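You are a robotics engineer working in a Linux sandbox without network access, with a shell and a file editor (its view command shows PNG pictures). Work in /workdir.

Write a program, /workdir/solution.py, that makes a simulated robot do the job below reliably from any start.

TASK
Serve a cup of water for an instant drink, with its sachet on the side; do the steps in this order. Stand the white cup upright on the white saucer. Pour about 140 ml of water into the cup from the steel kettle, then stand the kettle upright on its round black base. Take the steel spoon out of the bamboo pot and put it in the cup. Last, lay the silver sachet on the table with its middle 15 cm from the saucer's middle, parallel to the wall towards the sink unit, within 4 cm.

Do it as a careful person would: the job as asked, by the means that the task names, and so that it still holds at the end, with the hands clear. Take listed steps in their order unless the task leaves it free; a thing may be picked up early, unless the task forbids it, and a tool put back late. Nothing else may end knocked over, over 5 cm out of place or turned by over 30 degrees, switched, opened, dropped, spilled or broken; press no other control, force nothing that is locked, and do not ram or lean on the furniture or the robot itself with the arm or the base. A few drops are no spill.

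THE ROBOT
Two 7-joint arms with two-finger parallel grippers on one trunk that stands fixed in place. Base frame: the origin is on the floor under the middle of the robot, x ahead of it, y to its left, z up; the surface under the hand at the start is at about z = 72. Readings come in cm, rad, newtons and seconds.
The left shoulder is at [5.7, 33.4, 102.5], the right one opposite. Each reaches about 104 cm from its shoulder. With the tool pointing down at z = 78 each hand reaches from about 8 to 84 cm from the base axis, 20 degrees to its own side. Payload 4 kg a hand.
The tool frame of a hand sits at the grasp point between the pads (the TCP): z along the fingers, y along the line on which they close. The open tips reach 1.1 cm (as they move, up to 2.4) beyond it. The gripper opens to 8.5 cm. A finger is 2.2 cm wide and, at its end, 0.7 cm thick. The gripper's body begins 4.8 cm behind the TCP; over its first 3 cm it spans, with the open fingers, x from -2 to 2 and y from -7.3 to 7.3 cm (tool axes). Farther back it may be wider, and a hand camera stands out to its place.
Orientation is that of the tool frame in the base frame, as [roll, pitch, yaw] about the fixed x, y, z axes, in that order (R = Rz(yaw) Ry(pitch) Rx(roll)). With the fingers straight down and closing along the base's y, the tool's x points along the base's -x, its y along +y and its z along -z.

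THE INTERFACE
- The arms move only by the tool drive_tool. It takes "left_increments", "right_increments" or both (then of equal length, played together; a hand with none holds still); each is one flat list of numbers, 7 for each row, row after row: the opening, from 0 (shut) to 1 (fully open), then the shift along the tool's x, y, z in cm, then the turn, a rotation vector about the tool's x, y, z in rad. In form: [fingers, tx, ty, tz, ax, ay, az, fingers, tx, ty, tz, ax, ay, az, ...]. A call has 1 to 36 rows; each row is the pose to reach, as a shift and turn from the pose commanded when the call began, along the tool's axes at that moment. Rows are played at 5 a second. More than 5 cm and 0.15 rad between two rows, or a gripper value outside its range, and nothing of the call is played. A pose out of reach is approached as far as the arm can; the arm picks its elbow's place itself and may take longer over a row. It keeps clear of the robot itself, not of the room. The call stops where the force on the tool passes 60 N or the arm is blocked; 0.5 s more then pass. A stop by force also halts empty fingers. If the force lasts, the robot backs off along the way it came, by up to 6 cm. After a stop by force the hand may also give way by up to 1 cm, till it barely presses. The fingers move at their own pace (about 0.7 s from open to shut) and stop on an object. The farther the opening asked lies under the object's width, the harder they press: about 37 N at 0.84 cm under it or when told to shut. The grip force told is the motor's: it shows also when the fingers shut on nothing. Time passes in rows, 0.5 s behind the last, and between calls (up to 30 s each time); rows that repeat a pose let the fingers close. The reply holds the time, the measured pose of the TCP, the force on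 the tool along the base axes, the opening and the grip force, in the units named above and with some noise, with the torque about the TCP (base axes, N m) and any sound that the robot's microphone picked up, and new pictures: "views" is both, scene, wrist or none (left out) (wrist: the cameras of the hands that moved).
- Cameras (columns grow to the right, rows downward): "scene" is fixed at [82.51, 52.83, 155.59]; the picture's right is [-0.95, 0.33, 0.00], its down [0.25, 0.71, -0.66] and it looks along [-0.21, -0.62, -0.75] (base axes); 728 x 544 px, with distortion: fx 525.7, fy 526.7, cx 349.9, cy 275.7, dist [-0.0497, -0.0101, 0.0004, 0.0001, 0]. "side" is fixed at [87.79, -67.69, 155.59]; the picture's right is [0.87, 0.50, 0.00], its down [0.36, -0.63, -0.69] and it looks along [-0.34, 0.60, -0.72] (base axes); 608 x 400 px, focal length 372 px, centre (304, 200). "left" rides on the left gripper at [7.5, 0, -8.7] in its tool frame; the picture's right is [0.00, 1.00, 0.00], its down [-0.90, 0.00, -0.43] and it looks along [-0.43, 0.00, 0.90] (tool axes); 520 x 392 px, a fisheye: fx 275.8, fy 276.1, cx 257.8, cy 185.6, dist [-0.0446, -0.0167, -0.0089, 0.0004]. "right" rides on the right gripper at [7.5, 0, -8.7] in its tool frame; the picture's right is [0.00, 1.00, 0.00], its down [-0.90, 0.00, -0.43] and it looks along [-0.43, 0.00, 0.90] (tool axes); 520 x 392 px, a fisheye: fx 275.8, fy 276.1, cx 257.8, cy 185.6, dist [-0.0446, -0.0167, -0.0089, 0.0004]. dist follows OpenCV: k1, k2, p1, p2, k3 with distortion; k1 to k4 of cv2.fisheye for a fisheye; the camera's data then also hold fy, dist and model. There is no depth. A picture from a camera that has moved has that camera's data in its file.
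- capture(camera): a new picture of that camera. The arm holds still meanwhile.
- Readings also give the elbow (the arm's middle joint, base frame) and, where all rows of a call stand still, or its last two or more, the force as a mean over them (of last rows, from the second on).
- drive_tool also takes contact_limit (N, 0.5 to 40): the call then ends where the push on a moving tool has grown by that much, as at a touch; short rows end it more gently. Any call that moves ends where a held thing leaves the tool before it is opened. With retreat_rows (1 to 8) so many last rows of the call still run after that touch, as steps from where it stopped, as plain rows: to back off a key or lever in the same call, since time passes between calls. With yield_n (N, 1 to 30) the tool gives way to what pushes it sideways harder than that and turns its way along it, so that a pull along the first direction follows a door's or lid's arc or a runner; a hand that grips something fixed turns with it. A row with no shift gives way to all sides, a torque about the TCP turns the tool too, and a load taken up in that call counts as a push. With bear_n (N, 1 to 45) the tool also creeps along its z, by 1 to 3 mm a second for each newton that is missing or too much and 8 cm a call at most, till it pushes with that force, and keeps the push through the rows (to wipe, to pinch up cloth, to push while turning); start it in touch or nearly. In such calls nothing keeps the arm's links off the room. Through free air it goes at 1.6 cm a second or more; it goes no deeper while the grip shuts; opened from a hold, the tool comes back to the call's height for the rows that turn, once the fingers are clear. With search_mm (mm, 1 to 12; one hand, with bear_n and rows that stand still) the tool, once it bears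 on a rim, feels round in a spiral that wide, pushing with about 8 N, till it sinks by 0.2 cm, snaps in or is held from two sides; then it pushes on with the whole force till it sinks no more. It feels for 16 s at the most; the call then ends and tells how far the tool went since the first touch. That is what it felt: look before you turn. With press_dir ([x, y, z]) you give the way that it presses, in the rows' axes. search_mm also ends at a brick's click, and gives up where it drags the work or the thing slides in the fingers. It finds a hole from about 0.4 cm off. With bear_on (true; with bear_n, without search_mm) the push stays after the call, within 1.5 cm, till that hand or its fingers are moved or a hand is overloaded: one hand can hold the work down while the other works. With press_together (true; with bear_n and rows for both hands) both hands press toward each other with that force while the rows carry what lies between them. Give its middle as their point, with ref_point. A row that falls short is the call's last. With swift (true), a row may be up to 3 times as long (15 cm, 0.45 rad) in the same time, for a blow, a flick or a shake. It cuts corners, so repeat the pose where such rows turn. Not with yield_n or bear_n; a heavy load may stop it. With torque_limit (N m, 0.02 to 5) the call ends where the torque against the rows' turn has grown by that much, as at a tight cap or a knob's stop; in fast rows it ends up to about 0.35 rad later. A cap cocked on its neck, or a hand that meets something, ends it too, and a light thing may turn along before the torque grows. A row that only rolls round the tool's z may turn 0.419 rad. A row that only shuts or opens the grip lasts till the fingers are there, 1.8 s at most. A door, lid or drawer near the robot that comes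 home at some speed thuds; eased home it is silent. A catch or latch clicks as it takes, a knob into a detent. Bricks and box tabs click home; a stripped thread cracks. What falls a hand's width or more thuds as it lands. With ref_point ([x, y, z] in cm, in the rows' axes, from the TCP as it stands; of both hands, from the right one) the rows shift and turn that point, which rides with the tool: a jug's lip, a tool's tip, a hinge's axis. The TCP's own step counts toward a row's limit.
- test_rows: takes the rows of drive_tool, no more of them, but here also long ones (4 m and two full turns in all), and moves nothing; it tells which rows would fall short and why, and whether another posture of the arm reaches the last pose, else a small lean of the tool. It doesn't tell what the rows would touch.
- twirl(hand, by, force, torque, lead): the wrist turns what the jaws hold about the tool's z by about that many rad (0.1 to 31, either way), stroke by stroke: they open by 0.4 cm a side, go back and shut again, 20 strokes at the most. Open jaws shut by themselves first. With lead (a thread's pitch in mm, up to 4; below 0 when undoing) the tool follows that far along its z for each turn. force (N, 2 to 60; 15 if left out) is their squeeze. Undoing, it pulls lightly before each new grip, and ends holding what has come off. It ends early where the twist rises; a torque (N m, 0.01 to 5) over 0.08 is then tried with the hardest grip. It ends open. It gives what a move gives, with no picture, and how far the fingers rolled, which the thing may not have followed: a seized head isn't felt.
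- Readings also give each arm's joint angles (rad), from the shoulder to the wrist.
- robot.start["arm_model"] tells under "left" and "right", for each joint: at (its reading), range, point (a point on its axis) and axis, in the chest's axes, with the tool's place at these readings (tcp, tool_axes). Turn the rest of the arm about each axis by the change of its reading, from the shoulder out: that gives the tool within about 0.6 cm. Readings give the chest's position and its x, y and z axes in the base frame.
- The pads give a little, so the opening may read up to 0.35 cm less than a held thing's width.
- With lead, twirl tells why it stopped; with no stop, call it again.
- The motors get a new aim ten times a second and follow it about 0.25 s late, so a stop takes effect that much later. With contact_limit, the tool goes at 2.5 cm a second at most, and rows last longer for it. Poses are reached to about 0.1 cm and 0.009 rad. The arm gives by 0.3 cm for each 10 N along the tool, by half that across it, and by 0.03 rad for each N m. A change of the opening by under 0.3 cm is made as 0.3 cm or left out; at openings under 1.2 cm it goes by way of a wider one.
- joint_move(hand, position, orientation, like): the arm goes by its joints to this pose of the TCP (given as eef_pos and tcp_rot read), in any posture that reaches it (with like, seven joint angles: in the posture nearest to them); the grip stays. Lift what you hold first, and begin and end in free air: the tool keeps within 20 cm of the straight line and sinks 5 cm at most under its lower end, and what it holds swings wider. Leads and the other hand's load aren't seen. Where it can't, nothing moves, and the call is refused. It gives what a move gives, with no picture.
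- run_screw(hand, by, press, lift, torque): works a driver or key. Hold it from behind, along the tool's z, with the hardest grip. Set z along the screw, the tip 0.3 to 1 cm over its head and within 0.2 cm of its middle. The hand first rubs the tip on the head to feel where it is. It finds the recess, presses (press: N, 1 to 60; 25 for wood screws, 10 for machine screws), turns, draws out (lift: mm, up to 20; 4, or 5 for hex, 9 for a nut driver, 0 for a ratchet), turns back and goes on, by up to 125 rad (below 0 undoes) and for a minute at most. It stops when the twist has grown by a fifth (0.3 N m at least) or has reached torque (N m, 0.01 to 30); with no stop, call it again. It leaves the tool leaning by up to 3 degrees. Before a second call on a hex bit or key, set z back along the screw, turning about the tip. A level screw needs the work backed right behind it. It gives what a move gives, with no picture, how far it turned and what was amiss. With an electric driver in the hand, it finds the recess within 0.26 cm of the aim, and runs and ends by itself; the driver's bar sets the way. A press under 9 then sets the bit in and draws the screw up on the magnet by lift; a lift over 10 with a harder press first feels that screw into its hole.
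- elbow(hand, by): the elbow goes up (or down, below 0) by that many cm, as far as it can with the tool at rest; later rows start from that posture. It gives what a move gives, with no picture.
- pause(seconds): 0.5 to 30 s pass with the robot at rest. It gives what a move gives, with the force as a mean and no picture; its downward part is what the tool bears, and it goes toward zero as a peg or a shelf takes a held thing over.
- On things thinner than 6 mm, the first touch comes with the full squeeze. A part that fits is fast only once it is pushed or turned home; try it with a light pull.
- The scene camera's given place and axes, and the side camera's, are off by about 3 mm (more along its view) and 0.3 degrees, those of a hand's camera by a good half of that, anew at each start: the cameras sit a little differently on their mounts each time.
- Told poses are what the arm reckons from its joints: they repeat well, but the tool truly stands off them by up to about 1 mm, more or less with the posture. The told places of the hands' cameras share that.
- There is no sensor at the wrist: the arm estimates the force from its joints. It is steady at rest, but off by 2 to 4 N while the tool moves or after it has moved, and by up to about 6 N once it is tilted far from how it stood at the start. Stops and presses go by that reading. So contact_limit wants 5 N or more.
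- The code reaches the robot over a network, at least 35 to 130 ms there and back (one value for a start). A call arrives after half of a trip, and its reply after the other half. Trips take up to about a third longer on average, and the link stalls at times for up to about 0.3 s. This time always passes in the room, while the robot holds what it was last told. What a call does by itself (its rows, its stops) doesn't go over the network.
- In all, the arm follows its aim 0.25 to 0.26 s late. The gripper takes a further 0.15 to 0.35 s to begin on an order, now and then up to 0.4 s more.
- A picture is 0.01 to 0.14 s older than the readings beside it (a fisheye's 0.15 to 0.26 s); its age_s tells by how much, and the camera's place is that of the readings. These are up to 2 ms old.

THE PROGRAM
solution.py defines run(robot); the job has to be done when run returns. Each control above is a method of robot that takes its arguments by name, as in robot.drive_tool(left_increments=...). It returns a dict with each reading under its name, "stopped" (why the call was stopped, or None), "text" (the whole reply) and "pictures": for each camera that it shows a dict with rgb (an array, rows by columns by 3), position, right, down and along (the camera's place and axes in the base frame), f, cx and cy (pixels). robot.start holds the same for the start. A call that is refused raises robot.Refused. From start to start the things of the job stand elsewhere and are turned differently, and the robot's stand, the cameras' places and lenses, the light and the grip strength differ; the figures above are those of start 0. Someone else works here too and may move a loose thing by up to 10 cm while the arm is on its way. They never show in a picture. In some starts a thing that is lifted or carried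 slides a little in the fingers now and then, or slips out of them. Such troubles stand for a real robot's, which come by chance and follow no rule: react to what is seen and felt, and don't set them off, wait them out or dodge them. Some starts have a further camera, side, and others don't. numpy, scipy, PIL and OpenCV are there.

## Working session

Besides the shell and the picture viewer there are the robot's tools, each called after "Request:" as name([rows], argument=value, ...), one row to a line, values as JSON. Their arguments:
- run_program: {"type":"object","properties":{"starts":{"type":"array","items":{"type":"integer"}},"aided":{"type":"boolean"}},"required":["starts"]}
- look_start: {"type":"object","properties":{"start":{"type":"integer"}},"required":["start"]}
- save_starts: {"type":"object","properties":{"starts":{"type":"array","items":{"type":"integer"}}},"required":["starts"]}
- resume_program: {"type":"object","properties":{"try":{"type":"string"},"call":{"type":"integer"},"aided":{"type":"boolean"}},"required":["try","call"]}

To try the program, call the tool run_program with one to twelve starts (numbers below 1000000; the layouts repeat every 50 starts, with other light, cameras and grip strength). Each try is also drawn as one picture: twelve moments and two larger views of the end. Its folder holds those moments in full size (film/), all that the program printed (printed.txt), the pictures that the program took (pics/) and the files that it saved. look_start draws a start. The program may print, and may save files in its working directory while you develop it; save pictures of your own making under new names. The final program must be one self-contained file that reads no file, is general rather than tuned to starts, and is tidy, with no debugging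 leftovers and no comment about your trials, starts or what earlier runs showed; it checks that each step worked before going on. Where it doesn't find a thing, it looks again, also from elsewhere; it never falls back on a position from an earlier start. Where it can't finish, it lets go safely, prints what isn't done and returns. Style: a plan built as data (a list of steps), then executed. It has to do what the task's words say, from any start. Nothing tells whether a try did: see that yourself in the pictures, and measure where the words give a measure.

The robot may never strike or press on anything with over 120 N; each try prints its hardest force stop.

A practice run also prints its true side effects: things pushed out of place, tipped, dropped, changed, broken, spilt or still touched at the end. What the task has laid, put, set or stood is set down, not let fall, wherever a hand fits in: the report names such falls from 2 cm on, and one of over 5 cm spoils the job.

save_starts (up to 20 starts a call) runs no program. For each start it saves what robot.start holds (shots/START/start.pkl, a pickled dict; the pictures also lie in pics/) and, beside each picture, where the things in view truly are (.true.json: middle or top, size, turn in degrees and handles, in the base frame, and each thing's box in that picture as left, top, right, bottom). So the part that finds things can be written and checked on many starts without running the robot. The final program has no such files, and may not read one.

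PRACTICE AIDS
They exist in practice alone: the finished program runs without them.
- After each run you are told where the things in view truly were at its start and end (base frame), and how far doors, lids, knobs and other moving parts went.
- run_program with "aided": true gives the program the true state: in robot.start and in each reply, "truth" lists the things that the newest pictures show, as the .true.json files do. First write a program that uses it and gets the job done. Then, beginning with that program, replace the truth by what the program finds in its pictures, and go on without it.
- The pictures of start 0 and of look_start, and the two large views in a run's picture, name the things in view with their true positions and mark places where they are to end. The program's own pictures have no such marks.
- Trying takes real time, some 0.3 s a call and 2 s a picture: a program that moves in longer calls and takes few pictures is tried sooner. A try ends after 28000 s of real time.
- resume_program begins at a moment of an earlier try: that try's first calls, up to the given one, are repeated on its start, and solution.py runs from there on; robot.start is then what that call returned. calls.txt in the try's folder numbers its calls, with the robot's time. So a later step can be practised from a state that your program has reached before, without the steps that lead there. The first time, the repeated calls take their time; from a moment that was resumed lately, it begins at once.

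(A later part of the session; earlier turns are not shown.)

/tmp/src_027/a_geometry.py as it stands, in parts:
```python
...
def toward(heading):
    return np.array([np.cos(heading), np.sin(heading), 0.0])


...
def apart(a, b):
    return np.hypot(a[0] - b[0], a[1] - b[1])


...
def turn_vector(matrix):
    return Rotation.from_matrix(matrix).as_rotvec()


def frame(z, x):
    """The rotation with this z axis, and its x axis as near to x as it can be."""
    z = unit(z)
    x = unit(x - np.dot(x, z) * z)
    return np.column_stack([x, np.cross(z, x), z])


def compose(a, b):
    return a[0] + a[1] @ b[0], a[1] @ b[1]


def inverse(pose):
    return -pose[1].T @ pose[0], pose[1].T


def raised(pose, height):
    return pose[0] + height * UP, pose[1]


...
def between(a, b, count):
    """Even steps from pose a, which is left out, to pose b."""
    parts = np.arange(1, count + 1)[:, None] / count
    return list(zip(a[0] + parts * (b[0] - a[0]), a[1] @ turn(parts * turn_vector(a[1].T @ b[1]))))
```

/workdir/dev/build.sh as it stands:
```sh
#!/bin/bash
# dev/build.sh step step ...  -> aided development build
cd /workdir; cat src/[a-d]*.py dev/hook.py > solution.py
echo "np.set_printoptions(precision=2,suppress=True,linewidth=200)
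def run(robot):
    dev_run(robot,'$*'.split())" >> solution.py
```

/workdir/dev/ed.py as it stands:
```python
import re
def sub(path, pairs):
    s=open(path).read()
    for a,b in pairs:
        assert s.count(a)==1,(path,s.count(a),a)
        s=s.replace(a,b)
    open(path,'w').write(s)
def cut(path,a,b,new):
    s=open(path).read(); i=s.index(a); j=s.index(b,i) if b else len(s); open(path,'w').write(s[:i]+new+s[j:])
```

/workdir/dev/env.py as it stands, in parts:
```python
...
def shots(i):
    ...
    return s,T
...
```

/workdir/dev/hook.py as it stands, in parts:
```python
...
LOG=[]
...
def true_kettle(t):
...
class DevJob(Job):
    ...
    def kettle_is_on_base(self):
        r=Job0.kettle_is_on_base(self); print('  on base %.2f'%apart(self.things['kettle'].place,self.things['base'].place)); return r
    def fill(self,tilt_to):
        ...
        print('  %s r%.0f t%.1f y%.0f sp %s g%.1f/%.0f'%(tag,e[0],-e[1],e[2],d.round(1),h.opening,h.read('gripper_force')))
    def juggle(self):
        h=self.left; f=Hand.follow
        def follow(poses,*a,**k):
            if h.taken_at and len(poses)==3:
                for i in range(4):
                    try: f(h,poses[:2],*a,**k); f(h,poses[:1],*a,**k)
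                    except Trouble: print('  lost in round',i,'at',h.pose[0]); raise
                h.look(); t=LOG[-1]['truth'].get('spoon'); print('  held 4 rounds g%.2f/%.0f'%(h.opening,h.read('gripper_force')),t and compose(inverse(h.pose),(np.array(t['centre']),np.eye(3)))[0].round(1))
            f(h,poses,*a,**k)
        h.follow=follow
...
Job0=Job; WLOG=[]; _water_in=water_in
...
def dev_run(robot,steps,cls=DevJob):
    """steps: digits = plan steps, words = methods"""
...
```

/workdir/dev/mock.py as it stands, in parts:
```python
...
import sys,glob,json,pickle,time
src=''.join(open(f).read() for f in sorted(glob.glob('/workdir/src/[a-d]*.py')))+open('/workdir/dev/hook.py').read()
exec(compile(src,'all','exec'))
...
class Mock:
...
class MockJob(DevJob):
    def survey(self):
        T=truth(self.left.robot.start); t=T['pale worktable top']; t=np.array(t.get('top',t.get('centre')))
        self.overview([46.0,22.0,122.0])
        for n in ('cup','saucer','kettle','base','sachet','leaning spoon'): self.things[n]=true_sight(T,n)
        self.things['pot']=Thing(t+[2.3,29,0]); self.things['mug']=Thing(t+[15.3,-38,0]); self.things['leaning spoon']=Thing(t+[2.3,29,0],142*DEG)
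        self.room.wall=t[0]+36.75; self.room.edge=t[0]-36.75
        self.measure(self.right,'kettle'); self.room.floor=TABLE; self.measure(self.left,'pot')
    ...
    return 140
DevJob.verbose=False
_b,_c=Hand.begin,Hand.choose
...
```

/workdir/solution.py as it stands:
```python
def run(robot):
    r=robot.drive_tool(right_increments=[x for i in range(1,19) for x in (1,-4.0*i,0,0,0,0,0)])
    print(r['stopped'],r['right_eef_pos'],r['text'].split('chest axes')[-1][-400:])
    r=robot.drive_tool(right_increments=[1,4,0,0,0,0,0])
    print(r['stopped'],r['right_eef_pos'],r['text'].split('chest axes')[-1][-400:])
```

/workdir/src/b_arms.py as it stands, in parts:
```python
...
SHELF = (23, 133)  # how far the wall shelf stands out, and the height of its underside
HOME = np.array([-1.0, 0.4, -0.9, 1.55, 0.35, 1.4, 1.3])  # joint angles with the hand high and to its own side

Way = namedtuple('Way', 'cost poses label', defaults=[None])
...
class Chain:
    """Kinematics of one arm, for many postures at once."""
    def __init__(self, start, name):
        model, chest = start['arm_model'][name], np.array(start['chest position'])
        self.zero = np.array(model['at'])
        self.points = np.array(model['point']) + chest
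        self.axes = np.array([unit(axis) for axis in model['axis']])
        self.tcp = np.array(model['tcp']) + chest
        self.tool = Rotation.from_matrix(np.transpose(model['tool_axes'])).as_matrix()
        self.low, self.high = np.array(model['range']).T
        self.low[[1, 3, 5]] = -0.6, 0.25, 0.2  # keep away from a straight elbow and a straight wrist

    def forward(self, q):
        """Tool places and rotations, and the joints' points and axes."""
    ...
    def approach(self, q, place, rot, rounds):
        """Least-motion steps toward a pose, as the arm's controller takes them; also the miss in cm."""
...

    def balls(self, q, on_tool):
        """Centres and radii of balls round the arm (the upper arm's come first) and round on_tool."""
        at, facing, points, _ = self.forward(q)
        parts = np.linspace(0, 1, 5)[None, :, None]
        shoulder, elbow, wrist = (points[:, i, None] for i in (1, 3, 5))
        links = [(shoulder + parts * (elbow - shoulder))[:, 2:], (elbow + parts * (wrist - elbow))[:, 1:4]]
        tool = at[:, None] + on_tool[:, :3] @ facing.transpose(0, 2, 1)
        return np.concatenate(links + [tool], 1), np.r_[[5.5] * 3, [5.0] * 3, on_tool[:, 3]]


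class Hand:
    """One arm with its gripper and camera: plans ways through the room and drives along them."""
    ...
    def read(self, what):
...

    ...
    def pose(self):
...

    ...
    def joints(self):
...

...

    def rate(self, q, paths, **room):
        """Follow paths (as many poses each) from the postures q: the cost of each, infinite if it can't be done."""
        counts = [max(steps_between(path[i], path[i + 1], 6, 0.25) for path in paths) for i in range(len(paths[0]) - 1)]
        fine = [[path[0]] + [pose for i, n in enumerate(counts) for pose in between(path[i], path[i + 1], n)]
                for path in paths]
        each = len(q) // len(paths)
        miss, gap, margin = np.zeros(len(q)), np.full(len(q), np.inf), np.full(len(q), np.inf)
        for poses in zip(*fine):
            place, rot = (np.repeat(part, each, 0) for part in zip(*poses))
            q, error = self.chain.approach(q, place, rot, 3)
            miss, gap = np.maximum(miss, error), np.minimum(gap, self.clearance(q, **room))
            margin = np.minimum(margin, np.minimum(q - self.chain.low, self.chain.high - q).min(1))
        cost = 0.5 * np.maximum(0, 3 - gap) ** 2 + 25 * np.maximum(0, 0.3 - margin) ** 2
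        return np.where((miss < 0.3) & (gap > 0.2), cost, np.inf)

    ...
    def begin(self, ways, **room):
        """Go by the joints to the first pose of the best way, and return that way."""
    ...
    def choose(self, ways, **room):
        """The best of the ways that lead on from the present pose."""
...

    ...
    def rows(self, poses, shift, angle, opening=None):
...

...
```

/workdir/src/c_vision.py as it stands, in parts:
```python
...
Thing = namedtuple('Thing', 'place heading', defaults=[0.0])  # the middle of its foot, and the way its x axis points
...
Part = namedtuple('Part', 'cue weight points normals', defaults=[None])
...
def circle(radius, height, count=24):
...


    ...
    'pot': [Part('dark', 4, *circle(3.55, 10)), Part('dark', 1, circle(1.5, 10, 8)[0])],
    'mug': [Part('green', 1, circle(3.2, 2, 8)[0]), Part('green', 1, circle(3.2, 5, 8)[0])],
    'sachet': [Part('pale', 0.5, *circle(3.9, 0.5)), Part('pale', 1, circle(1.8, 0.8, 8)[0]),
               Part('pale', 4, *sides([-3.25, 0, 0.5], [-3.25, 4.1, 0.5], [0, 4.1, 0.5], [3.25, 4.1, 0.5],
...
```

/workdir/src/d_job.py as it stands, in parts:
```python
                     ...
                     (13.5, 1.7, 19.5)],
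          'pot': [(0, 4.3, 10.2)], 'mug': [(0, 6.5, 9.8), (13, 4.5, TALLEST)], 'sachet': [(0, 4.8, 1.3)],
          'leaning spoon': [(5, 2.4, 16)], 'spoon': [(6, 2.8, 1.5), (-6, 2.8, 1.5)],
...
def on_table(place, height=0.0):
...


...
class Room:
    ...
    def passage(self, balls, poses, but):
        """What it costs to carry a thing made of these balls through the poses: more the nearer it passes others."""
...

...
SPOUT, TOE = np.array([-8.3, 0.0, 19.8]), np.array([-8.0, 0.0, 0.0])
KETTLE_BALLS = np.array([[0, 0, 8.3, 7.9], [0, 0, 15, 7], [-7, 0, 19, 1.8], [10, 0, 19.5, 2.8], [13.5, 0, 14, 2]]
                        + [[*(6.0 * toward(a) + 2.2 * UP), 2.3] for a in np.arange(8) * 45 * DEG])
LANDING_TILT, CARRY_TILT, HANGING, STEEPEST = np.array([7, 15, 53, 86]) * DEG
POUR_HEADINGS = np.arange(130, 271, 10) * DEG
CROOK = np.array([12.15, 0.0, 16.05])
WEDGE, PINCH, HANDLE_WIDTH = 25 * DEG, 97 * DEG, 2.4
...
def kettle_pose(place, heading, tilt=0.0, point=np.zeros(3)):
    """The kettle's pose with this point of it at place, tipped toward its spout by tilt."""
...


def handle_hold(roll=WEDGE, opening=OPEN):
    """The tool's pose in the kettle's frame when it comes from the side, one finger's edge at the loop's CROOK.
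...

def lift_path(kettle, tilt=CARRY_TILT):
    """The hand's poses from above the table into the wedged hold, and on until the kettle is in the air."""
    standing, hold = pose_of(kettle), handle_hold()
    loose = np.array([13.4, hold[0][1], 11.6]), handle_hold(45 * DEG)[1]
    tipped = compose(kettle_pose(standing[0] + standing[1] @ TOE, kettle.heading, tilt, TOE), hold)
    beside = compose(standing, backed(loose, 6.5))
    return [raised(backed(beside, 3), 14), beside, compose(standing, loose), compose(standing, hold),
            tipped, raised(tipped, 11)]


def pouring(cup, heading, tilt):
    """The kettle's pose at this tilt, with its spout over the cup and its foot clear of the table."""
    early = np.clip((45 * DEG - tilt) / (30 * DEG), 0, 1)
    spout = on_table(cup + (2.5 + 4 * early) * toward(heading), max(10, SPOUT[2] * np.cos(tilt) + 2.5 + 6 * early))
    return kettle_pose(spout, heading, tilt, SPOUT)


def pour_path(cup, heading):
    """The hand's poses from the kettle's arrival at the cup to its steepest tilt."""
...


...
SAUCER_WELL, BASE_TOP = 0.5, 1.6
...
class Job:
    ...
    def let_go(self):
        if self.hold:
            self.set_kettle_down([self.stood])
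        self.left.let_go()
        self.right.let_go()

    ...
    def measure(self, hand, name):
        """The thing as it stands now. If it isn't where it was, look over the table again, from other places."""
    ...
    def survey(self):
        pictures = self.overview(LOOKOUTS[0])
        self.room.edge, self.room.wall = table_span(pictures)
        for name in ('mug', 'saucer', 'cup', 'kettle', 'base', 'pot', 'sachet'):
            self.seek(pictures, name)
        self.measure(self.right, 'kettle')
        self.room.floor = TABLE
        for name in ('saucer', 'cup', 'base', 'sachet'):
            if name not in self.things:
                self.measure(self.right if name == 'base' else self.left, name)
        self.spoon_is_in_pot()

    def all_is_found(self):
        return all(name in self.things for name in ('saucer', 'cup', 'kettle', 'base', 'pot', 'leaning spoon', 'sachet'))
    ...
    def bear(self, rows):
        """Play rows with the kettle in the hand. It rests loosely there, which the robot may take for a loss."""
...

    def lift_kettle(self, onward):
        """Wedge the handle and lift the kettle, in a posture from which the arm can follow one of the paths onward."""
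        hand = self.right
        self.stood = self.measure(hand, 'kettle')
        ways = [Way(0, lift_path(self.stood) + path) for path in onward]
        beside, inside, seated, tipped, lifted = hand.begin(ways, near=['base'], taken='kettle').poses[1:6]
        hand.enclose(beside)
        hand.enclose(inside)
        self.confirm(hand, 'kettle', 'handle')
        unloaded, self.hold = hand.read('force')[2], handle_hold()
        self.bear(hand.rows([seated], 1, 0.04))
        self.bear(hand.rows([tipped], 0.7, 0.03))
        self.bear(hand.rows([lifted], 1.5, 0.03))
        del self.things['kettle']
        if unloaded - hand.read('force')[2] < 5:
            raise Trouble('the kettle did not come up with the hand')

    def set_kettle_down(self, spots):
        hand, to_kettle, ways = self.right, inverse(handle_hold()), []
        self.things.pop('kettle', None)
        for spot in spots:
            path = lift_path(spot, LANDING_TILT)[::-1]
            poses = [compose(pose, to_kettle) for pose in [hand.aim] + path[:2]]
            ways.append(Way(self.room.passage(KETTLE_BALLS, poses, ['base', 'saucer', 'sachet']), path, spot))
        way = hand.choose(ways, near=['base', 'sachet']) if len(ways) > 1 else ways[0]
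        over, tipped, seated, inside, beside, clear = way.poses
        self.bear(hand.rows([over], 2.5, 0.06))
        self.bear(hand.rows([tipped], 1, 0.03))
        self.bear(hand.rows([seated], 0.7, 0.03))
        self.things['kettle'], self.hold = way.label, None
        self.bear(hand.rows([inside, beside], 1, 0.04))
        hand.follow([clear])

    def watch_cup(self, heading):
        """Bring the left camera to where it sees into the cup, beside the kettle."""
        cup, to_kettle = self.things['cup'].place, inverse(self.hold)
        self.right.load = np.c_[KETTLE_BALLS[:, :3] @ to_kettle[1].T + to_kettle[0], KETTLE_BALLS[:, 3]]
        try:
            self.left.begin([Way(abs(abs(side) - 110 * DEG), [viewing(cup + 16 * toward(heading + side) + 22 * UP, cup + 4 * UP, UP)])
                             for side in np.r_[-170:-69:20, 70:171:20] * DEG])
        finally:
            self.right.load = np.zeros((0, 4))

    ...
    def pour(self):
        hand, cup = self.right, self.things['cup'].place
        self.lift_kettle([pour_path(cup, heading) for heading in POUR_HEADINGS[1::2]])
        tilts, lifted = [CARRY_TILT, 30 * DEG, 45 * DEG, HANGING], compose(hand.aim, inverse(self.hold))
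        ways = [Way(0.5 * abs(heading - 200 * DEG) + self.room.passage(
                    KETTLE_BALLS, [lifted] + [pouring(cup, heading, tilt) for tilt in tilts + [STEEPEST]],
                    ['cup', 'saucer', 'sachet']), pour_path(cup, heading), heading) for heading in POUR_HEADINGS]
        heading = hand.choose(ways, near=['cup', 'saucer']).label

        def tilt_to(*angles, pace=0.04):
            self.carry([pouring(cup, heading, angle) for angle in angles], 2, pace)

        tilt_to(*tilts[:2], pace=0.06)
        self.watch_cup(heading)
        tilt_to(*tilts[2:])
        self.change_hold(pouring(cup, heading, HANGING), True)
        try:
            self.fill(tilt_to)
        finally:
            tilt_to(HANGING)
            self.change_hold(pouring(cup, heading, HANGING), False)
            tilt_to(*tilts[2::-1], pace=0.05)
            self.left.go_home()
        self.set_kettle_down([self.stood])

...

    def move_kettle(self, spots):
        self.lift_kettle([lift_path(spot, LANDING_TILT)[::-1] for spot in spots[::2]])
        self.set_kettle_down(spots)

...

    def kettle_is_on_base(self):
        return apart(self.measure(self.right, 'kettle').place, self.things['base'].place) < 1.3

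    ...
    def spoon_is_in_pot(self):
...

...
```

```bash
cd /workdir; export OMP_NUM_THREADS=1; cp -r src /tmp/src_before_walk; python3 - <<'E'
exec(open('dev/ed.py').read())
sub('src/c_vision.py',[("""    'mug': [Part('green', 1, circle(3.2, 2, 8)[0]), Part('green', 1, circle(3.2, 5, 8)[0])],
""","""    'mug': [Part('green', 1, circle(3.2, height, 8)[0]) for height in (2, 5)] + [Part('pale', 2, *circle(3.85, 9.5))],
""")])
sub('src/b_arms.py',[("""    def balls(self, q, on_tool):
""",'''    def strain(self, q, weight):
        """The torque in N m on the shoulder from the arm itself and a weight (x, y, z, kg) in the tool frame."""
        at, facing, points, axes = self.forward(q)
        masses = [(1.92, points[:, 3]), (2.1, points[:, 5]), (1.07, at), (weight[3], at + facing @ weight[:3])]
        moment = sum(kilos * (place - points[:, 1]) for kilos, place in masses)
        return 0.0981 * np.abs(np.cross(moment, axes[:, 1])[:, 2])

    def balls(self, q, on_tool):
'''),
('''    def rate(self, q, paths, **room):
        """Follow paths (as many poses each) from the postures q: the cost of each, infinite if it can't be done."""
''','''    def rate(self, q, paths, burden=None, **room):
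        """Follow paths (as many poses each) from the postures q: the cost of each, infinite if it can't be done.

        A burden is a pair: the index of a pose, and the weight that the arm has to hold up there.
        """
'''),
("""        miss, gap, margin = np.zeros(len(q)), np.full(len(q), np.inf), np.full(len(q), np.inf)
        for poses in zip(*fine):
""","""        miss, strain, gap, margin = (np.full(len(q), value) for value in (0.0, 0.0, np.inf, np.inf))
        for index, poses in enumerate(zip(*fine)):
"""),
("""        cost = 0.5 * np.maximum(0, 3 - gap) ** 2 + 25 * np.maximum(0, 0.3 - margin) ** 2
""","""            if burden and index == np.cumsum([0] + counts)[burden[0]]:
                strain = self.chain.strain(q, burden[1])
        cost = (0.5 * np.maximum(0, 3 - gap) ** 2 + 25 * np.maximum(0, 0.3 - margin) ** 2
                + 0.5 * np.maximum(0, strain - EASY_TORQUE) ** 2)
"""),
("""HOME = np""","""EASY_TORQUE = 33  # N m; with a tenth more the shoulder gives way
HOME = np""")])
sub('src/d_job.py',[("'mug': [(0, 6.5, 9.8)","'mug': [(0, 4.7, 9.8)"),
("""def lift_path(kettle, tilt=CARRY_TILT):""","""def lift_path(kettle):"""),
("kettle.heading, tilt, TOE), hold)\n    beside","kettle.heading, CARRY_TILT, TOE), hold)\n    beside"),
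("""def pouring(cup, heading, tilt):""",'''def landing(spot, swing=0.0, glide=0.0):
    """The way to set the kettle down at the spot, toe first, and to take the hand out of its handle.

    An outstretched arm can't hold the kettle up for long. So it may glide in low, come down turned by swing and thus
    short of the spot, and walk the rest about its toe, which then bears half the weight.
    """
    toe, tilt = spot.place + TOE[0] * toward(spot.heading), LANDING_TILT + swing / 5
    arc = [compose(kettle_pose(toe, spot.heading + part * swing, tilt, TOE), handle_hold()) for part in np.linspace(1, 0, 5)]
    short = arc[0][0] - glide * toward(0), arc[0][1]
    return Way(2 * swing, [raised(short, 11), raised(short, 3), raised(arc[0], 2.2)] + arc + lift_path(spot)[3::-1], spot)


def pouring(cup, heading, tilt):'''),
('''    def lift_kettle(self, onward):
        """Wedge the handle and lift the kettle, in a posture from which the arm can follow one of the paths onward."""
''','''    def lift_kettle(self, onward, burden=None):
        """Wedge the handle and lift the kettle, in a posture from which the arm can follow one of the ways onward."""
'''),
("""        ways = [Way(0, lift_path(self.stood) + path) for path in onward]
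        beside, inside, seated, tipped, lifted = hand.begin(ways, near=['base'], taken='kettle').poses[1:6]
""","""        ways = [Way(way.cost, lift_path(self.stood) + way.poses) for way in onward]
        beside, inside, seated, tipped, lifted = hand.begin(ways, burden=burden, near=['base'], taken='kettle').poses[1:6]
"""),
("self.lift_kettle([pour_path(cup, heading) for heading in POUR_HEADINGS[1::2]])","self.lift_kettle([Way(0, pour_path(cup, heading)) for heading in POUR_HEADINGS[1::2]])"),
("""            self.set_kettle_down([self.stood])
        self.left.let_go""","""            self.set_kettle_down(landing(self.stood))
        self.left.let_go"""),
("""        self.set_kettle_down([self.stood])

    def cup_is_filled""","""        self.set_kettle_down(landing(self.stood))

    def cup_is_filled"""),
("""CROOK = np""","""CROOK = np"""),
])
cut('src/d_job.py',"    def set_kettle_down(self, spots):","    def watch_cup",'''    def set_kettle_down(self, way):
        hand = self.right
        over, low, hover, *arc, seated, inside, beside, clear = way.poses
        self.bear(hand.rows([over], 2.5, 0.06))
        self.bear(hand.rows([low, hover, arc[0]], 1.2, 0.03))
        self.bear(hand.rows(arc[1:] + [seated], 0.7, 0.03))
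        self.things['kettle'], self.hold = way.label, None
        self.bear(hand.rows([inside, beside], 1, 0.04))
        hand.follow([clear])

''')
cut('src/d_job.py',"    def move_kettle(self, spots):","    def kettle_is_on_base",'''    def move_kettle(self, landings):
        to_kettle = inverse(handle_hold())
        burden = -9, np.r_[to_kettle[0] + to_kettle[1] @ KETTLE_MIDDLE, KETTLE_KILOS]  # as its toe comes down

        def from_here(pose):
            return [way._replace(cost=way.cost + self.room.passage(
                KETTLE_BALLS, [compose(each, to_kettle) for each in [pose or way.poses[0]] + way.poses[:8]],
                ['kettle', 'base', 'saucer', 'sachet'])) for way in landings]

        self.lift_kettle(from_here(None), burden)
        self.set_kettle_down(self.right.choose(from_here(self.right.aim), burden=burden, near=['base', 'sachet']))

    def kettle_to_base(self):
        if apart(self.things['kettle'].place, self.things['base'].place) < 12:  # it sits askew, and hides the base
            self.move_kettle([landing(self.beside_base)])
        self.beside_base = self.things['kettle']
        base = on_table(self.measure(self.right, 'base').place, BASE_TOP)
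        self.move_kettle([landing(Thing(base, heading * DEG), swing * DEG, 6)
                          for heading in range(80, 231, 10) for swing in (0, 15, 30, 45) if heading + swing < 160 or not swing])

''')
sub('src/d_job.py',[("KETTLE_BALLS = np","KETTLE_MIDDLE, KETTLE_KILOS = np.array([1.5, 0.0, 9.0]), 1.45\nKETTLE_BALLS = np")])
sub('dev/hook.py',[("    def juggle(self):","""    def set_kettle_down(self,way):
        a=way.poses[3]; q=self.right.joints[None]
        for p0,p1 in zip([self.right.aim]+way.poses[:3],way.poses[:4]):
            for p in between(p0,p1,12): q=self.right.chain.approach(q,*p,3)[0]
        k=inverse(handle_hold()); st=self.right.chain.strain(q,np.r_[k[0]+k[1]@KETTLE_MIDDLE,KETTLE_KILOS])[0]
        if way.label.place[2]>73: print('  land d%.0f h%.0f sw%.0f c%.1f strain %.1f'%(apart(way.label.place,[5.7,-33.4]),way.label.heading/DEG,np.linalg.norm(turn_vector(a[1].T@way.poses[7][1]))/DEG,way.cost,st),end=' ')
        Job0.set_kettle_down(self,way)
    def juggle(self):"""),
("print('  on base %.2f'%apart(self.things['kettle'].place,self.things['base'].place)); return r",
"T=LOG[-1]['truth']; k=true_kettle(T); print('  on base %.2f'%apart(self.things['kettle'].place,self.things['base'].place),k and ((k[0]-on_table(self.things['base'].place,BASE_TOP)).round(2),'tilt %.1f'%(np.arccos(k[1][2,2])/DEG))); return r")])
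E
cat dev/mockall.sh dev/steps; time python3 dev/mock.py '[16,38,33,44,10,20,21,25,7]' 0 1 2 3 4
```

```text
#!/bin/bash
cd /workdir; export OMP_NUM_THREADS=1
(python3 dev/mock.py 'range(25)' $* > /tmp/a.txt 2>&1 & python3 dev/mock.py 'range(25,50)' $* > /tmp/b.txt 2>&1; wait); cat /tmp/a.txt /tmp/b.txt > /tmp/mock.txt; grep -iE "trouble|DIAG" /tmp/mock.txt | grep -v '^--' | cut -c1-130 | head -${N:-20}; grep -E '^bad|Error' /tmp/mock.txt; grep -o 'sim [0-9]*' /tmp/mock.txt | awk '{s+=$2; if($2>m)m=$2} END{print "mean sim",s/NR,"max",m}'
0 1 2 3 4 5 6 withdraw
16: layr36 -155 200   land d97 h100 sw30 c8.9 strain 38.6 sim 295 (jm 62) cpu 11 kettle 100
38: 52 210   land d96 h90 sw45 c16.7 strain 38.6 sim 254 (jm 53) cpu 6 kettle 90
33: -30 210   land d95 h90 sw45 c2.7 strain 36.8 sim 254 (jm 38) cpu 6 kettle 90
44: -41 220   land d94 h90 sw45 c1.6 strain 38.2 sim 245 (jm 37) cpu 6 kettle 90
10: 111 200   land d93 h130 sw0 c3.1 strain 38.2 sim 266 (jm 43) cpu 5 kettle 130
20: -67 210   land d93 h140 sw0 c2.2 strain 39.1 sim 255 (jm 43) cpu 6 kettle 140
21: dragl 38 210   land d93 h90 sw45 c1.6 strain 37.1 sim 278 (jm 45) cpu 13 kettle 90
25: -146 220   land d88 h90 sw45 c1.6 strain 33.8 sim 249 (jm 32) cpu 6 kettle 90
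7: layl50 156 240   land d71 h160 sw0 c0.0 strain 24.8 sim 277 (jm 43) cpu 11 kettle 160
bad []
real	1m11.234s
user	1m9.311s
sys	0m1.226s
```

```bash
cd /workdir; export OMP_NUM_THREADS=1; sed -i 's|LANDING_TILT + swing / 5|LANDING_TILT + swing / 11|' src/d_job.py; cat > dev/tq2.py <<'E'
exec(open('/workdir/dev/env.py').read())
s,T=shots(20); ch=Chain(s,'right'); k=inverse(handle_hold()); W=np.r_[k[0]+k[1]@KETTLE_MIDDLE,KETTLE_KILOS]
rng=np.random.default_rng(0); ch.low[5]=-2
for base in ([100,-13],[101,-23]):
  for h,sw in ((130,0),(140,0),(100,30),(90,30),(100,45),(90,45),(80,45),(90,60),(80,60)):
    way=landing(Thing(on_table(base,BASE_TOP),h*DEG),sw*DEG); pose=way.poses[3]
    seeds=rng.uniform([-1.6, 0.1, -2.0, 0.8, -1, -1, -2.7], [0.6, 1.8, 0.6, 2.0, 1, 1.8, 2.7], (600, 7))
    q,e=ch.approach(seeds,pose[0],pose[1],40); ok=(e<0.2)&(q[:,2]<0)&(np.abs(q[:,4])<1.6)
    if not ok.any(): continue
    q=q[ok]; t=ch.strain(q,W); el=ch.forward(q)[2][:,3]; i=np.argmin(t); j=np.argmin(t+100*(q[:,5]<0.25))
    fin=ch.approach(q[[i]],*way.poses[8],30)
    print(base,h,sw,'min %.1f max %.1f'%(t.min(),t.max()),q[i],el[i].round(0),'| q6>0 %.1f'%t[j],'| end',fin[0][0],fin[1].round(1))
E
python3 dev/tq2.py
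```

```text
[100, -13] 130 0 min 40.6 max 44.2 [-0.22  1.87 -1.66  0.9  -1.12  0.11 -2.29] [ 45. -43.  91.] | q6>0 40.7 | end [-0.2   1.95 -1.77  0.92 -1.05  0.08 -2.1 ] [0.]
[100, -13] 140 0 min 40.7 max 44.1 [-0.26  1.85 -1.64  0.79 -0.15  0.36  3.  ] [ 45. -45.  92.] | q6>0 40.7 | end [-0.25  1.93 -1.76  0.82  0.06  0.33  3.05] [0.]
[100, -13] 100 30 min 37.4 max 42.3 [-0.34  1.88 -1.65  1.11  1.1  -0.1   1.75] [ 44. -48.  90.] | q6>0 37.4 | end [ 0.19  1.72 -1.08  0.6   0.19 -0.7   2.06] [0.]
[100, -13] 90 30 min 38.3 max 42.5 [-0.25  1.9  -1.67  1.14  0.47 -0.37  2.39] [ 45. -44.  90.] | q6>0 38.3 | end [ 0.4   1.86 -1.94  0.25  0.68 -0.66  2.39] [1.]
[100, -13] 100 45 min 36.7 max 41.7 [-0.44  1.84 -1.62  0.99  0.01  0.42  2.77] [ 42. -51.  92.] | q6>0 36.7 | end [ 0.25  2.01 -2.28  0.61  0.83 -0.52  2.69] [0.]
[100, -13] 90 45 min 35.8 max 41.4 [-0.42  1.88 -1.64  1.16 -0.6   0.07 -2.86] [ 42. -50.  90.] | q6>0 36.2 | end [ 0.46  2.1  -3.05  0.78  1.04 -0.57 -3.05] [6.]
[100, -13] 80 45 min 36.3 max 41.4 [-0.34  1.9  -1.66  1.23  0.45 -0.28  2.4 ] [ 43. -47.  89.] | q6>0 36.3 | end [ 0.59  1.9  -3.05  0.25  1.9  -0.7   2.57] [14.2]
[100, -13] 90 60 min 36.1 max 41.1 [-0.48  1.83 -1.62  0.96  0.07  0.56  2.69] [ 42. -53.  92.] | q6>0 36.1 | end [ 0.47  1.91 -2.74  0.25  1.36 -0.57  2.51] [0.9]
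[100, -13] 80 60 min 34.6 max 40.6 [-0.48  1.87 -1.63  1.18 -0.02  0.18  2.81] [ 41. -53.  91.] | q6>0 34.8 | end [ 0.59  1.9  -3.05  0.25  1.9  -0.7   2.57] [14.2]
[101, -23] 130 0 min 40.0 max 43.8 [-0.37  1.85 -1.63  0.88 -0.38  0.23 -3.05] [ 43. -49.  91.] | q6>0 40.0 | end [-0.37  1.92 -1.69  0.91 -0.31  0.2  -2.91] [0.]
[101, -23] 140 0 min 40.7 max 43.9 [-0.38  1.83 -1.63  0.71 -0.04  0.55  2.89] [ 44. -49.  92.] | q6>0 40.7 | end [-0.38  1.89 -1.67  0.76 -0.    0.51  3.04] [0.]
[101, -23] 100 30 min 37.0 max 42.0 [-0.49  1.86 -1.63  1.08 -0.4   0.14 -3.05] [ 41. -53.  91.] | q6>0 37.2 | end [ 0.17  2.15 -2.72  0.8   0.7  -0.34 -3.03] [0.]
[101, -23] 90 30 min 37.2 max 42.1 [-0.43  1.89 -1.66  1.16  0.57 -0.21  2.29] [ 42. -51.  90.] | q6>0 37.2 | end [ 0.13  1.82 -1.5   0.52  0.38 -0.7   2.31] [0.]
[101, -23] 100 45 min 37.5 max 41.8 [-0.54  1.82 -1.62  0.86  0.05  0.64  2.73] [ 40. -55.  93.] | q6>0 37.5 | end [ 0.03  2.06 -2.22  0.79  0.68 -0.46  2.82] [0.]
[101, -23] 90 45 min 35.7 max 41.3 [-0.56  1.86 -1.63  1.1  -0.01  0.26  2.82] [ 40. -55.  91.] | q6>0 35.7 | end [ 0.19  1.98 -2.27  0.52  0.86 -0.59  2.62] [0.]
[101, -23] 80 45 min 35.4 max 41.1 [-0.51  1.9  -1.65  1.22  0.67 -0.11  2.17] [ 40. -54.  90.] | q6>0 35.4 | end [ 0.31  1.74 -0.85  0.25 -0.29 -0.75  2.2 ] [2.2]
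[101, -23] 90 60 min 37.3 max 41.4 [-0.56  1.81 -1.61  0.81  0.06  0.8   2.68] [ 40. -56.  93.] | q6>0 37.3 | end [ 0.18  1.96 -2.15  0.52  0.79 -0.61  2.58] [0.]
[101, -23] 80 60 min 34.8 max 40.6 [-0.6   1.85 -1.63  1.09  0.08  0.39  2.7 ] [ 39. -57.  91.] | q6>0 34.8 | end [ 0.43  1.91 -3.05  0.25  1.74 -0.6   2.55] [5.3]
```

```bash
cd /workdir; export OMP_NUM_THREADS=1; sed 's/^DevJob.verbose=False/DevJob.verbose=False\n_mk=Job.move_kettle\ndef mk(s,l):\n    s.right.chain.low[5]=-1.2; _mk(s,l); s.right.chain.low[5]=min(0.2,s.right.joints[5]-0.1)\nJob.move_kettle=mk/' dev/mock.py > /tmp/mock2.py; (python3 dev/mock.py '[16,38,33,44,34,12,10,20,21,9]' 0 1 2 3 4 > /tmp/a.txt &  python3 /tmp/mock2.py '[16,38,33,44,34,12,10,20,21,9]' 0 1 2 3 4 > /tmp/b.txt; wait); cat /tmp/a.txt /tmp/b.txt
```

```text
16: layr36 -155 200   land d97 h100 sw30 c8.6 strain 38.4 sim 294 (jm 62) cpu 11 kettle 100
38: 52 210   land d96 h90 sw45 c16.7 strain 37.1 sim 252 (jm 52) cpu 7 kettle 90
33: -30 210   land d95 h90 sw45 c2.7 strain 36.2 sim 252 (jm 38) cpu 7 kettle 90
44: -41 220   land d94 h90 sw45 c1.6 strain 37.9 sim 244 (jm 37) cpu 6 kettle 90
34: layr22 123 210   land d94 h100 sw30 c1.3 strain 35.7 sim 265 (jm 43) cpu 10 kettle 100
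12: layl36 210   land d93 h90 sw45 c1.6 strain 36.3 sim 264 (jm 60) cpu 14 kettle 90
10: 111 200   land d93 h130 sw0 c3.1 strain 38.2 sim 265 (jm 44) cpu 7 kettle 130
20: -67 210   land d93 h140 sw0 c2.2 strain 39.3 sim 257 (jm 45) cpu 7 kettle 140
21: dragl 38 210   land d93 h90 sw45 c1.6 strain 36.6 sim 277 (jm 45) cpu 15 kettle 90
9: -136 210   land d93 h80 sw45 c1.6 strain 36.0 sim 258 (jm 37) cpu 6 kettle 80
bad []
16: layr36 -155 200   land d97 h100 sw45 c9.2 strain 37.0 sim 286 (jm 59) cpu 12 kettle 100
38: 52 210   land d96 h90 sw45 c16.7 strain 35.6 sim 248 (jm 52) cpu 6 kettle 90
33: -30 210   land d95 h90 sw45 c2.7 strain 34.5 sim 247 (jm 38) cpu 6 kettle 90
44: -41 220   land d94 h90 sw45 c1.6 strain 34.0 sim 244 (jm 48) cpu 6 kettle 90
34: layr22 123 210   land d94 h90 sw45 c1.8 strain 33.7 sim 266 (jm 43) cpu 11 kettle 90
12: layl36 210   land d93 h100 sw30 c1.0 strain 34.9 sim 264 (jm 52) cpu 14 kettle 100
10: 111 200   land d93 h80 sw30 c9.1 strain 35.4 sim 274 (jm 52) cpu 7 kettle 80
20: -67 210   land d93 h100 sw15 c6.6 strain 36.7 sim 261 (jm 46) cpu 7 kettle 100
21: dragl 38 210   land d93 h100 sw45 c1.6 strain 34.4 sim 271 (jm 47) cpu 15 kettle 100
9: -136 210   land d93 h100 sw30 c1.0 strain 34.6 sim 251 (jm 52) cpu 6 kettle 100
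bad []
```

```bash
cd /workdir; export OMP_NUM_THREADS=1; python3 - <<'E'
exec(open('dev/ed.py').read())
sub('src/b_arms.py',[("self.low[[1, 3, 5]] = -0.6, 0.25, 0.2  # keep away from a straight elbow and a straight wrist","self.low[[1, 3, 5]] = -0.6, 0.25, -1.2  # keep away from a straight elbow and from bending over backward"),
("""            margin = np.minimum(margin, np.minimum(q - self.chain.low, self.chain.high - q).min(1))
""","""            straight_wrist = np.maximum(q[:, 5] - 0.2, 0)
            margin = np.c_[margin, q - self.chain.low, self.chain.high - q, straight_wrist].min(1)
""")])
sub('src/d_job.py',[("""        self.spoon_is_in_pot()

    def all""","""        self.room.wall = max(self.room.wall, self.things['base'].place[0] + 9.5)
        self.spoon_is_in_pot()

    def all""")])
sub('dev/mock.py',[("self.things['mug']=Thing(t+[15.3,-38,0])","self.things['mug']=Thing(t+[16.95,-37.05,0])"),("self.room.wall=t[0]+36.75;","self.room.wall=max(t[0]+36.75,self.things['base'].place[0]+9.5);")])
E
time N=40 dev/mockall.sh $(cat dev/steps); grep -o "^[0-9]*:\|land.*strain [0-9.]*" /tmp/mock.txt | paste - - | awk '$NF>33.5'
```

```text
25: -146 220   land d88 h140 sw0 c0.0 strain 33.7   DIAG left ways 96 finite 96 ranked 384 reachable 377 [7.07]
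Trouble while trying to put the spoon in the cup: left hand: fell short.
bad []
bad []
mean sim 358.84 max 412
1:	land d86 h140 sw0 c0.0 strain 33.9
3:	land d89 h130 sw0 c0.0 strain 34.1
4:	land d88 h110 sw0 c6.1 strain 34.5
8:	land d88 h140 sw0 c0.0 strain 34.1
9:	land d93 h90 sw45 c1.6 strain 33.7
10:	land d93 h120 sw0 c7.4 strain 37.8
14:	land d88 h120 sw0 c7.4 strain 33.8
16:	land d97 h100 sw45 c8.1 strain 37.0
17:	land d85 h160 sw0 c0.0 strain 33.9
19:	land d85 h150 sw0 c0.0 strain 33.9
20:	land d93 h120 sw0 c7.4 strain 37.8
22:	land d81 h80 sw15 c5.9 strain 33.7
23:	land d88 h140 sw0 c0.0 strain 34.0
25:	land d88 h140 sw0 c0.0 strain 33.7
32:	land d88 h140 sw0 c0.0 strain 34.2
33:	land d95 h90 sw45 c2.7 strain 34.5
34:	land d94 h90 sw45 c1.8 strain 33.7
35:	land d92 h100 sw30 c1.0 strain 33.6
37:	land d88 h120 sw0 c7.4 strain 33.8
38:	land d96 h90 sw45 c8.1 strain 35.7
41:	land d88 h110 sw0 c6.1 strain 34.5
43:	land d84 h140 sw0 c0.0 strain 33.6
44:	land d94 h90 sw45 c1.6 strain 34.0
46:	land d87 h140 sw0 c0.2 strain 34.2
real	6m10.126s
user	11m57.044s
sys	0m8.979s
```

```bash
cd /workdir; export OMP_NUM_THREADS=1; dev/build.sh 0 1 2 3 4; cat > /tmp/m3.py <<'E'
import sys; sys.argv=['x']
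src=open('/workdir/dev/mock.py').read().split("if __name__")[0]
exec(src)
_d=Hand.drive
def drive(s,rows,**k):
    q0=s.joints; r=_d(s,rows,**k)
    if r: print(r,q0,s.joints,len(rows),rows[-1][0][0],s.pose[0]); import traceback; print([f.name for f in traceback.extract_stack()][-7:])
    return r
Hand.drive=drive
dev_run(Mock(25),'0 1 2 3 4 5'.split(),MockJob)
E
python3 /tmp/m3.py
```

```text
-146 220   land d88 h140 sw0 c0.0 strain 33.7 fell short [-0.59  1.2  -1.57  1.87 -1.97 -0.77  3.02] [-0.25  1.76 -2.32  1.96 -1.64 -2.04  3.05] 6 [44.9  14.15 87.4 ] [43.46 13.71 87.65]
['measure', 'close_up', '_begin', 'begin', 'travel', 'follow', 'drive']
  DIAG left ways 96 finite 96 ranked 384 reachable 377 [7.07]
Trouble while trying to put the spoon in the cup: left hand: fell short.
```

Request:
run_program(starts=[20,16,38,10], aided=true)

```text
start 20: the program ran to its end; ended at 317 s after 200 calls; force stops 0; side effects: none; picture: runs/033_start20/film.png
truly, at the start (base frame, cm): cup middle [50.7, 42.4, 75.0], turned -83.0 degrees; saucer middle [47.0, 13.8, 72.9], turned -90.0 degrees; electric kettle middle [68.5, -16.6, 82.9], turned -93.0 degrees; kettle base top [98.8, -31.9, 73.6], turned 28.0 degrees; spoon middle [78.7, 21.1, 79.9], turned 142.0 degrees; drink sachet middle [98.5, -1.1, 72.5], turned -130.0 degrees; pale worktable top top [77.7, -9.0, 72.0], turned -90.0 degrees; kettle lid middle [68.7, -13.1, 92.6], turned to -0.0 degrees (shut 0.0, open 78.0); kettle switch middle [68.2, -23.7, 93.7], turned to 0.0 degrees (shut 0.0, open 14.0); bamboo pot middle [80.0, 20.0, 77.0], turned -90.0 degrees
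truly, at the end (base frame, cm): cup middle [47.2, 12.4, 75.5], turned -82.0 degrees; saucer middle [47.0, 13.8, 72.9], turned -90.0 degrees; electric kettle middle [96.4, -29.5, 84.5], turned 128.0 degrees; kettle base top [98.7, -32.0, 73.6], turned 28.0 degrees; spoon middle [78.7, 21.1, 79.9], turned 142.0 degrees; drink sachet middle [98.5, -1.1, 72.5], turned -130.0 degrees; pale worktable top top [77.7, -9.0, 72.0], turned -90.0 degrees; kettle lid middle [98.6, -32.2, 94.2], turned to -0.0 degrees (shut 0.0, open 78.0); kettle switch middle [92.1, -23.8, 95.4], turned to 0.0 degrees (shut 0.0, open 14.0); kettle plug middle [114.2, -37.0, 86.0], turned -90.0 degrees; mug middle [93.0, -47.0, 76.7], turned -150.0 degrees; lid middle [108.0, -62.0, 93.0], turned -80.0 degrees; kettle base middle [98.7, -32.0, 73.2], turned 28.0 degrees; sugar pourer middle [107.0, -51.0, 78.7], turned -70.0 degrees; kettle base cord middle [107.2, -27.5, 75.2]; water bottle middle [108.0, -62.0, 82.6], turned -80.0 degrees
truly, parts that move: kettle lid turns from 0 (shut) to 78 (open) degrees: -0 at the start, -0 to -0 on the way, -0 at the end; kettle switch turns from 0 (shut) to 14 (open) degrees: 0 at the start, 0 to 0 on the way, 0 at the end
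  pinch r-0 t-0.6 y1 sp [-0.   0.3 -0.2] g2.6/22
  water from 69.8 deg: 38 48 60 73 85 94 101 111 121 131
  filled True ['139']
  land d93 h130 sw0 c4.7 strain 37.8   on base 0.78 (array([-0.34, -0.44,  0.01]), 'tilt 0.4')

start 16: the program ran to its end; ended at 366 s after 223 calls; force stops 0; side effects: kettle is still touched; picture: runs/033_start16/film.png
truly, at the start (base frame, cm): cup middle [44.3, 14.6, 75.0], turned 82.0 degrees; saucer middle [65.3, -3.0, 72.9], turned -90.0 degrees; electric kettle middle [46.6, -33.9, 82.9], turned -15.0 degrees; kettle base top [100.1, -12.7, 73.6], turned -18.0 degrees; spoon middle [73.7, 21.1, 79.9], turned 142.0 degrees; drink sachet middle [81.9, -3.3, 72.5], turned -108.0 degrees; pale worktable top top [72.7, -9.0, 72.0], turned -90.0 degrees; kettle lid middle [43.3, -33.0, 92.6], turned to -0.0 degrees (shut 0.0, open 78.0); kettle switch middle [53.5, -35.8, 93.7], turned to 0.0 degrees (shut 0.0, open 14.0); bamboo pot middle [75.0, 20.0, 77.0], turned -90.0 degrees
truly, at the end (base frame, cm): cup middle [65.9, -2.0, 75.5], turned 79.0 degrees; saucer middle [65.3, -3.0, 72.9], turned -90.0 degrees; electric kettle middle [98.4, -9.9, 85.3], turned 100.0 degrees; kettle base top [100.6, -13.0, 73.6], turned -22.0 degrees; spoon middle [73.7, 21.1, 79.9], turned 142.0 degrees; drink sachet middle [59.8, 14.4, 72.5], turned -18.0 degrees; pale worktable top top [72.7, -9.0, 72.0], turned -90.0 degrees; kettle switch middle [97.1, -2.3, 95.7], turned to 0.0 degrees (shut 0.0, open 14.0); kettle lid middle [99.0, -12.8, 95.2], turned to -0.0 degrees (shut 0.0, open 78.0); kettle base middle [100.6, -13.0, 73.2], turned -22.0 degrees; kettle base cord middle [107.4, -21.2, 77.8]; bamboo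 pot middle [75.0, 20.0, 77.0], turned -90.0 degrees; kettle plug middle [109.2, -37.0, 86.0], turned -90.0 degrees; tear strip middle [61.1, 18.4, 72.5], turned -18.0 degrees
truly, parts that move: kettle lid turns from 0 (shut) to 78 (open) degrees: -0 at the start, -0 to -0 on the way, -0 at the end; kettle switch turns from 0 (shut) to 14 (open) degrees: 0 at the start, 0 to 0 on the way, 0 at the end
  held#12 inside of the cup 0.42 err 0.3
  pinch r0 t-0.2 y0 sp [ 0.3  0.2 -0.4] g2.6/36
  rim#21 True [ 0.24 -0.39  0.  ]
  water from 70.6 deg: 21 36 48 62 73 94 101 113 118 133
  filled True ['136']
  land d97 h100 sw45 c10.8 strain 37.2   see#57 kettle off 1.9 sc 0.75 err 1.2 2
  on base 1.94 (array([-0.96, -1.41,  1.11]), 'tilt 7.7')
  see#58 kettle off 0.2 sc 0.68 err 1.2 3
  held#59 handle 0.96 err 1.2
Trouble while trying to stand the kettle on its base: right hand: fell short.
  land d96 h97 sw0 c0.0 strain 45.2 TROUBLE in 4 right hand: stopped in row 5 (right hand): the arm was blocked (hand on something outside); the commanded pose is now the measured one

start 38: the program ran to its end; ended at 350 s after 227 calls; force stops 0; side effects: kettle is still touched; picture: runs/033_start38/film.png
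truly, at the start (base frame, cm): cup middle [63.8, 35.2, 75.0], turned 23.0 degrees; saucer middle [52.5, 5.5, 72.9], turned -90.0 degrees; electric kettle middle [48.2, -28.2, 82.9], turned 128.0 degrees; kettle base top [100.9, -22.7, 73.6], turned -6.0 degrees; spoon middle [73.7, 21.1, 79.9], turned 142.0 degrees; drink sachet middle [86.1, 0.4, 72.5], turned -60.0 degrees; pale worktable top top [72.7, -9.0, 72.0], turned -90.0 degrees; kettle switch middle [43.8, -22.6, 93.7], turned to 0.0 degrees (shut 0.0, open 14.0); kettle lid middle [50.3, -31.0, 92.6], turned to -0.0 degrees (shut 0.0, open 78.0); bamboo pot middle [75.0, 20.0, 77.0], turned -90.0 degrees
truly, at the end (base frame, cm): cup middle [53.6, 5.8, 75.5], turned 25.0 degrees; saucer middle [52.5, 5.5, 72.9], turned -90.0 degrees; electric kettle middle [100.2, -20.0, 84.5], turned 98.0 degrees; kettle base top [100.8, -22.9, 73.6], turned -3.0 degrees; spoon middle [73.7, 21.1, 79.9], turned 142.0 degrees; drink sachet middle [86.1, 0.4, 72.5], turned -60.0 degrees; pale worktable top top [72.7, -9.0, 72.0], turned -90.0 degrees; kettle switch middle [99.3, -13.0, 95.5], turned to 0.0 degrees (shut 0.0, open 14.0); kettle lid middle [100.7, -23.5, 94.3], turned to -0.0 degrees (shut 0.0, open 78.0); kettle base middle [100.8, -22.9, 73.2], turned -3.0 degrees; kettle base cord middle [108.7, -24.0, 77.1]; tear strip middle [89.7, 2.4, 72.5], turned -60.0 degrees; kettle plug middle [109.2, -37.0, 86.0], turned -90.0 degrees; mug middle [88.0, -47.0, 76.7], turned -150.0 degrees; bamboo pot middle [75.0, 20.0, 77.0], turned -90.0 degrees; sugar pourer middle [102.0, -51.0, 78.7], turned -70.0 degrees
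truly, parts that move: kettle switch turns from 0 (shut) to 14 (open) degrees: 0 at the start, 0 to 0 on the way, 0 at the end; kettle lid turns from 0 (shut) to 78 (open) degrees: -0 at the start, -0 to -0 on the way, -0 at the end; kitchen scale tare button slides from 0 (shut) to 2 (open) mm: -0 at the start, -0 to -0 on the way, -0 at the end; top left sink unit drawer slides from 0 (shut) to 475 (open) mm: 0 at the start, 0 to 0 on the way, 0 at the end
  pinch r-0 t-0.3 y0 sp [-0.1  0.4 -0.4] g2.6/37
  water from 69.0 deg: 21 40 54 67 80 96 106 118 128
  filled True ['136']
  land d96 h90 sw45 c10.0 strain 35.7   see#53 kettle off 3.0 sc 0.77 err 1.6 0
  on base 2.97 (array([-0.76, -1.23,  1.06]), 'tilt 7.5')
  see#54 kettle off 0.1 sc 0.67 err 1.7 2
Trouble while trying to stand the kettle on its base: joint_move was refused: it found no way there; nothing moved.
  see#55 kettle off 0.1 sc 0.68 err 1.7 2
  on base 3.09 (array([-0.76, -1.23,  1.06]), 'tilt 7.5')
  see#56 kettle off 0.1 sc 0.69 err 1.6 1
Trouble while trying to stand the kettle on its base: joint_move was refused: it found no way there; nothing moved.
  see#57 kettle off 0.2 sc 0.70 err 1.4 0
  on base 2.81 (array([-0.76, -1.23,  1.06]), 'tilt 7.5')
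  see#58 kettle off 0.1 sc 0.68 err 1.5 1
  held#59 handle 0.97 err 1.5
Trouble while trying to stand the kettle on its base: right hand: fell short.
  land d93 h82 sw0 c0.0 strain 45.2 TROUBLE in 4 right hand: stopped in row 5 (right hand): the arm was blocked (hand on something outside); the commanded pose is now the measured one

start 10: the program ran to its end; ended at 323 s after 191 calls; force stops 0; side effects: none; picture: runs/033_start10/film.png
truly, at the start (base frame, cm): cup middle [72.4, 37.2, 75.0], turned 161.0 degrees; saucer middle [56.5, -6.0, 72.9], turned -90.0 degrees; electric kettle middle [61.7, -37.7, 82.9], turned 59.0 degrees; kettle base top [98.8, -36.9, 73.6], turned 47.0 degrees; spoon middle [78.7, 16.1, 79.9], turned 142.0 degrees; drink sachet middle [92.1, -8.7, 72.5], turned 135.0 degrees; pale worktable top top [77.7, -14.0, 72.0], turned -90.0 degrees; kettle switch middle [65.4, -31.6, 93.7], turned to 0.0 degrees (shut 0.0, open 14.0); kettle lid middle [60.0, -40.7, 92.6], turned to -0.0 degrees (shut 0.0, open 78.0)
truly, at the end (base frame, cm): cup middle [55.4, -5.4, 75.5], turned 159.0 degrees; saucer middle [56.5, -6.0, 72.9], turned -90.0 degrees; electric kettle middle [97.5, -33.9, 84.5], turned 118.0 degrees; kettle base top [98.8, -36.9, 73.6], turned 47.0 degrees; spoon middle [78.7, 16.1, 79.9], turned 142.0 degrees; drink sachet middle [92.1, -8.7, 72.5], turned 135.0 degrees; pale worktable top top [77.7, -14.0, 72.0], turned -90.0 degrees; kettle switch middle [94.1, -27.7, 95.4], turned to 0.0 degrees (shut 0.0, open 14.0); kettle lid middle [99.2, -37.0, 94.2], turned to -0.0 degrees (shut 0.0, open 78.0); kettle plug middle [114.2, -42.0, 86.0], turned -90.0 degrees; mug middle [93.0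, -52.0, 76.7], turned -150.0 degrees; kettle base cord middle [105.0, -32.9, 75.6]; kettle base middle [98.8, -36.9, 73.2], turned 47.0 degrees; lid middle [108.0, -67.0, 93.0], turned -80.0 degrees; sugar pourer middle [107.0, -56.0, 78.7], turned -70.0 degrees; tumbler middle [104.0, -42.0, 145.6], turned -90.0 degrees
truly, parts that move: kettle switch turns from 0 (shut) to 14 (open) degrees: 0 at the start, 0 to 0 on the way, 0 at the end; kettle lid turns from 0 (shut) to 78 (open) degrees: -0 at the start, -0 to -0 on the way, -0 at the end
  held#11 inside of the cup 0.41 err 0.2
  pinch r-1 t-0.3 y-0 sp [ 0.4 -0.1 -0.3] g2.6/41
  water from 69.0 deg: 38 52 67 82 94 106 118 131
  filled True ['139']
  land d93 h120 sw0 c11.4 strain 38.0   see#52 kettle off inf sc 0.52 err 0.1 2
  see#53 kettle off 0.2 sc 0.61 err 0.2 1
  on base 0.17 (array([0.17, 0.1 , 0.02]), 'tilt 0.2')
```

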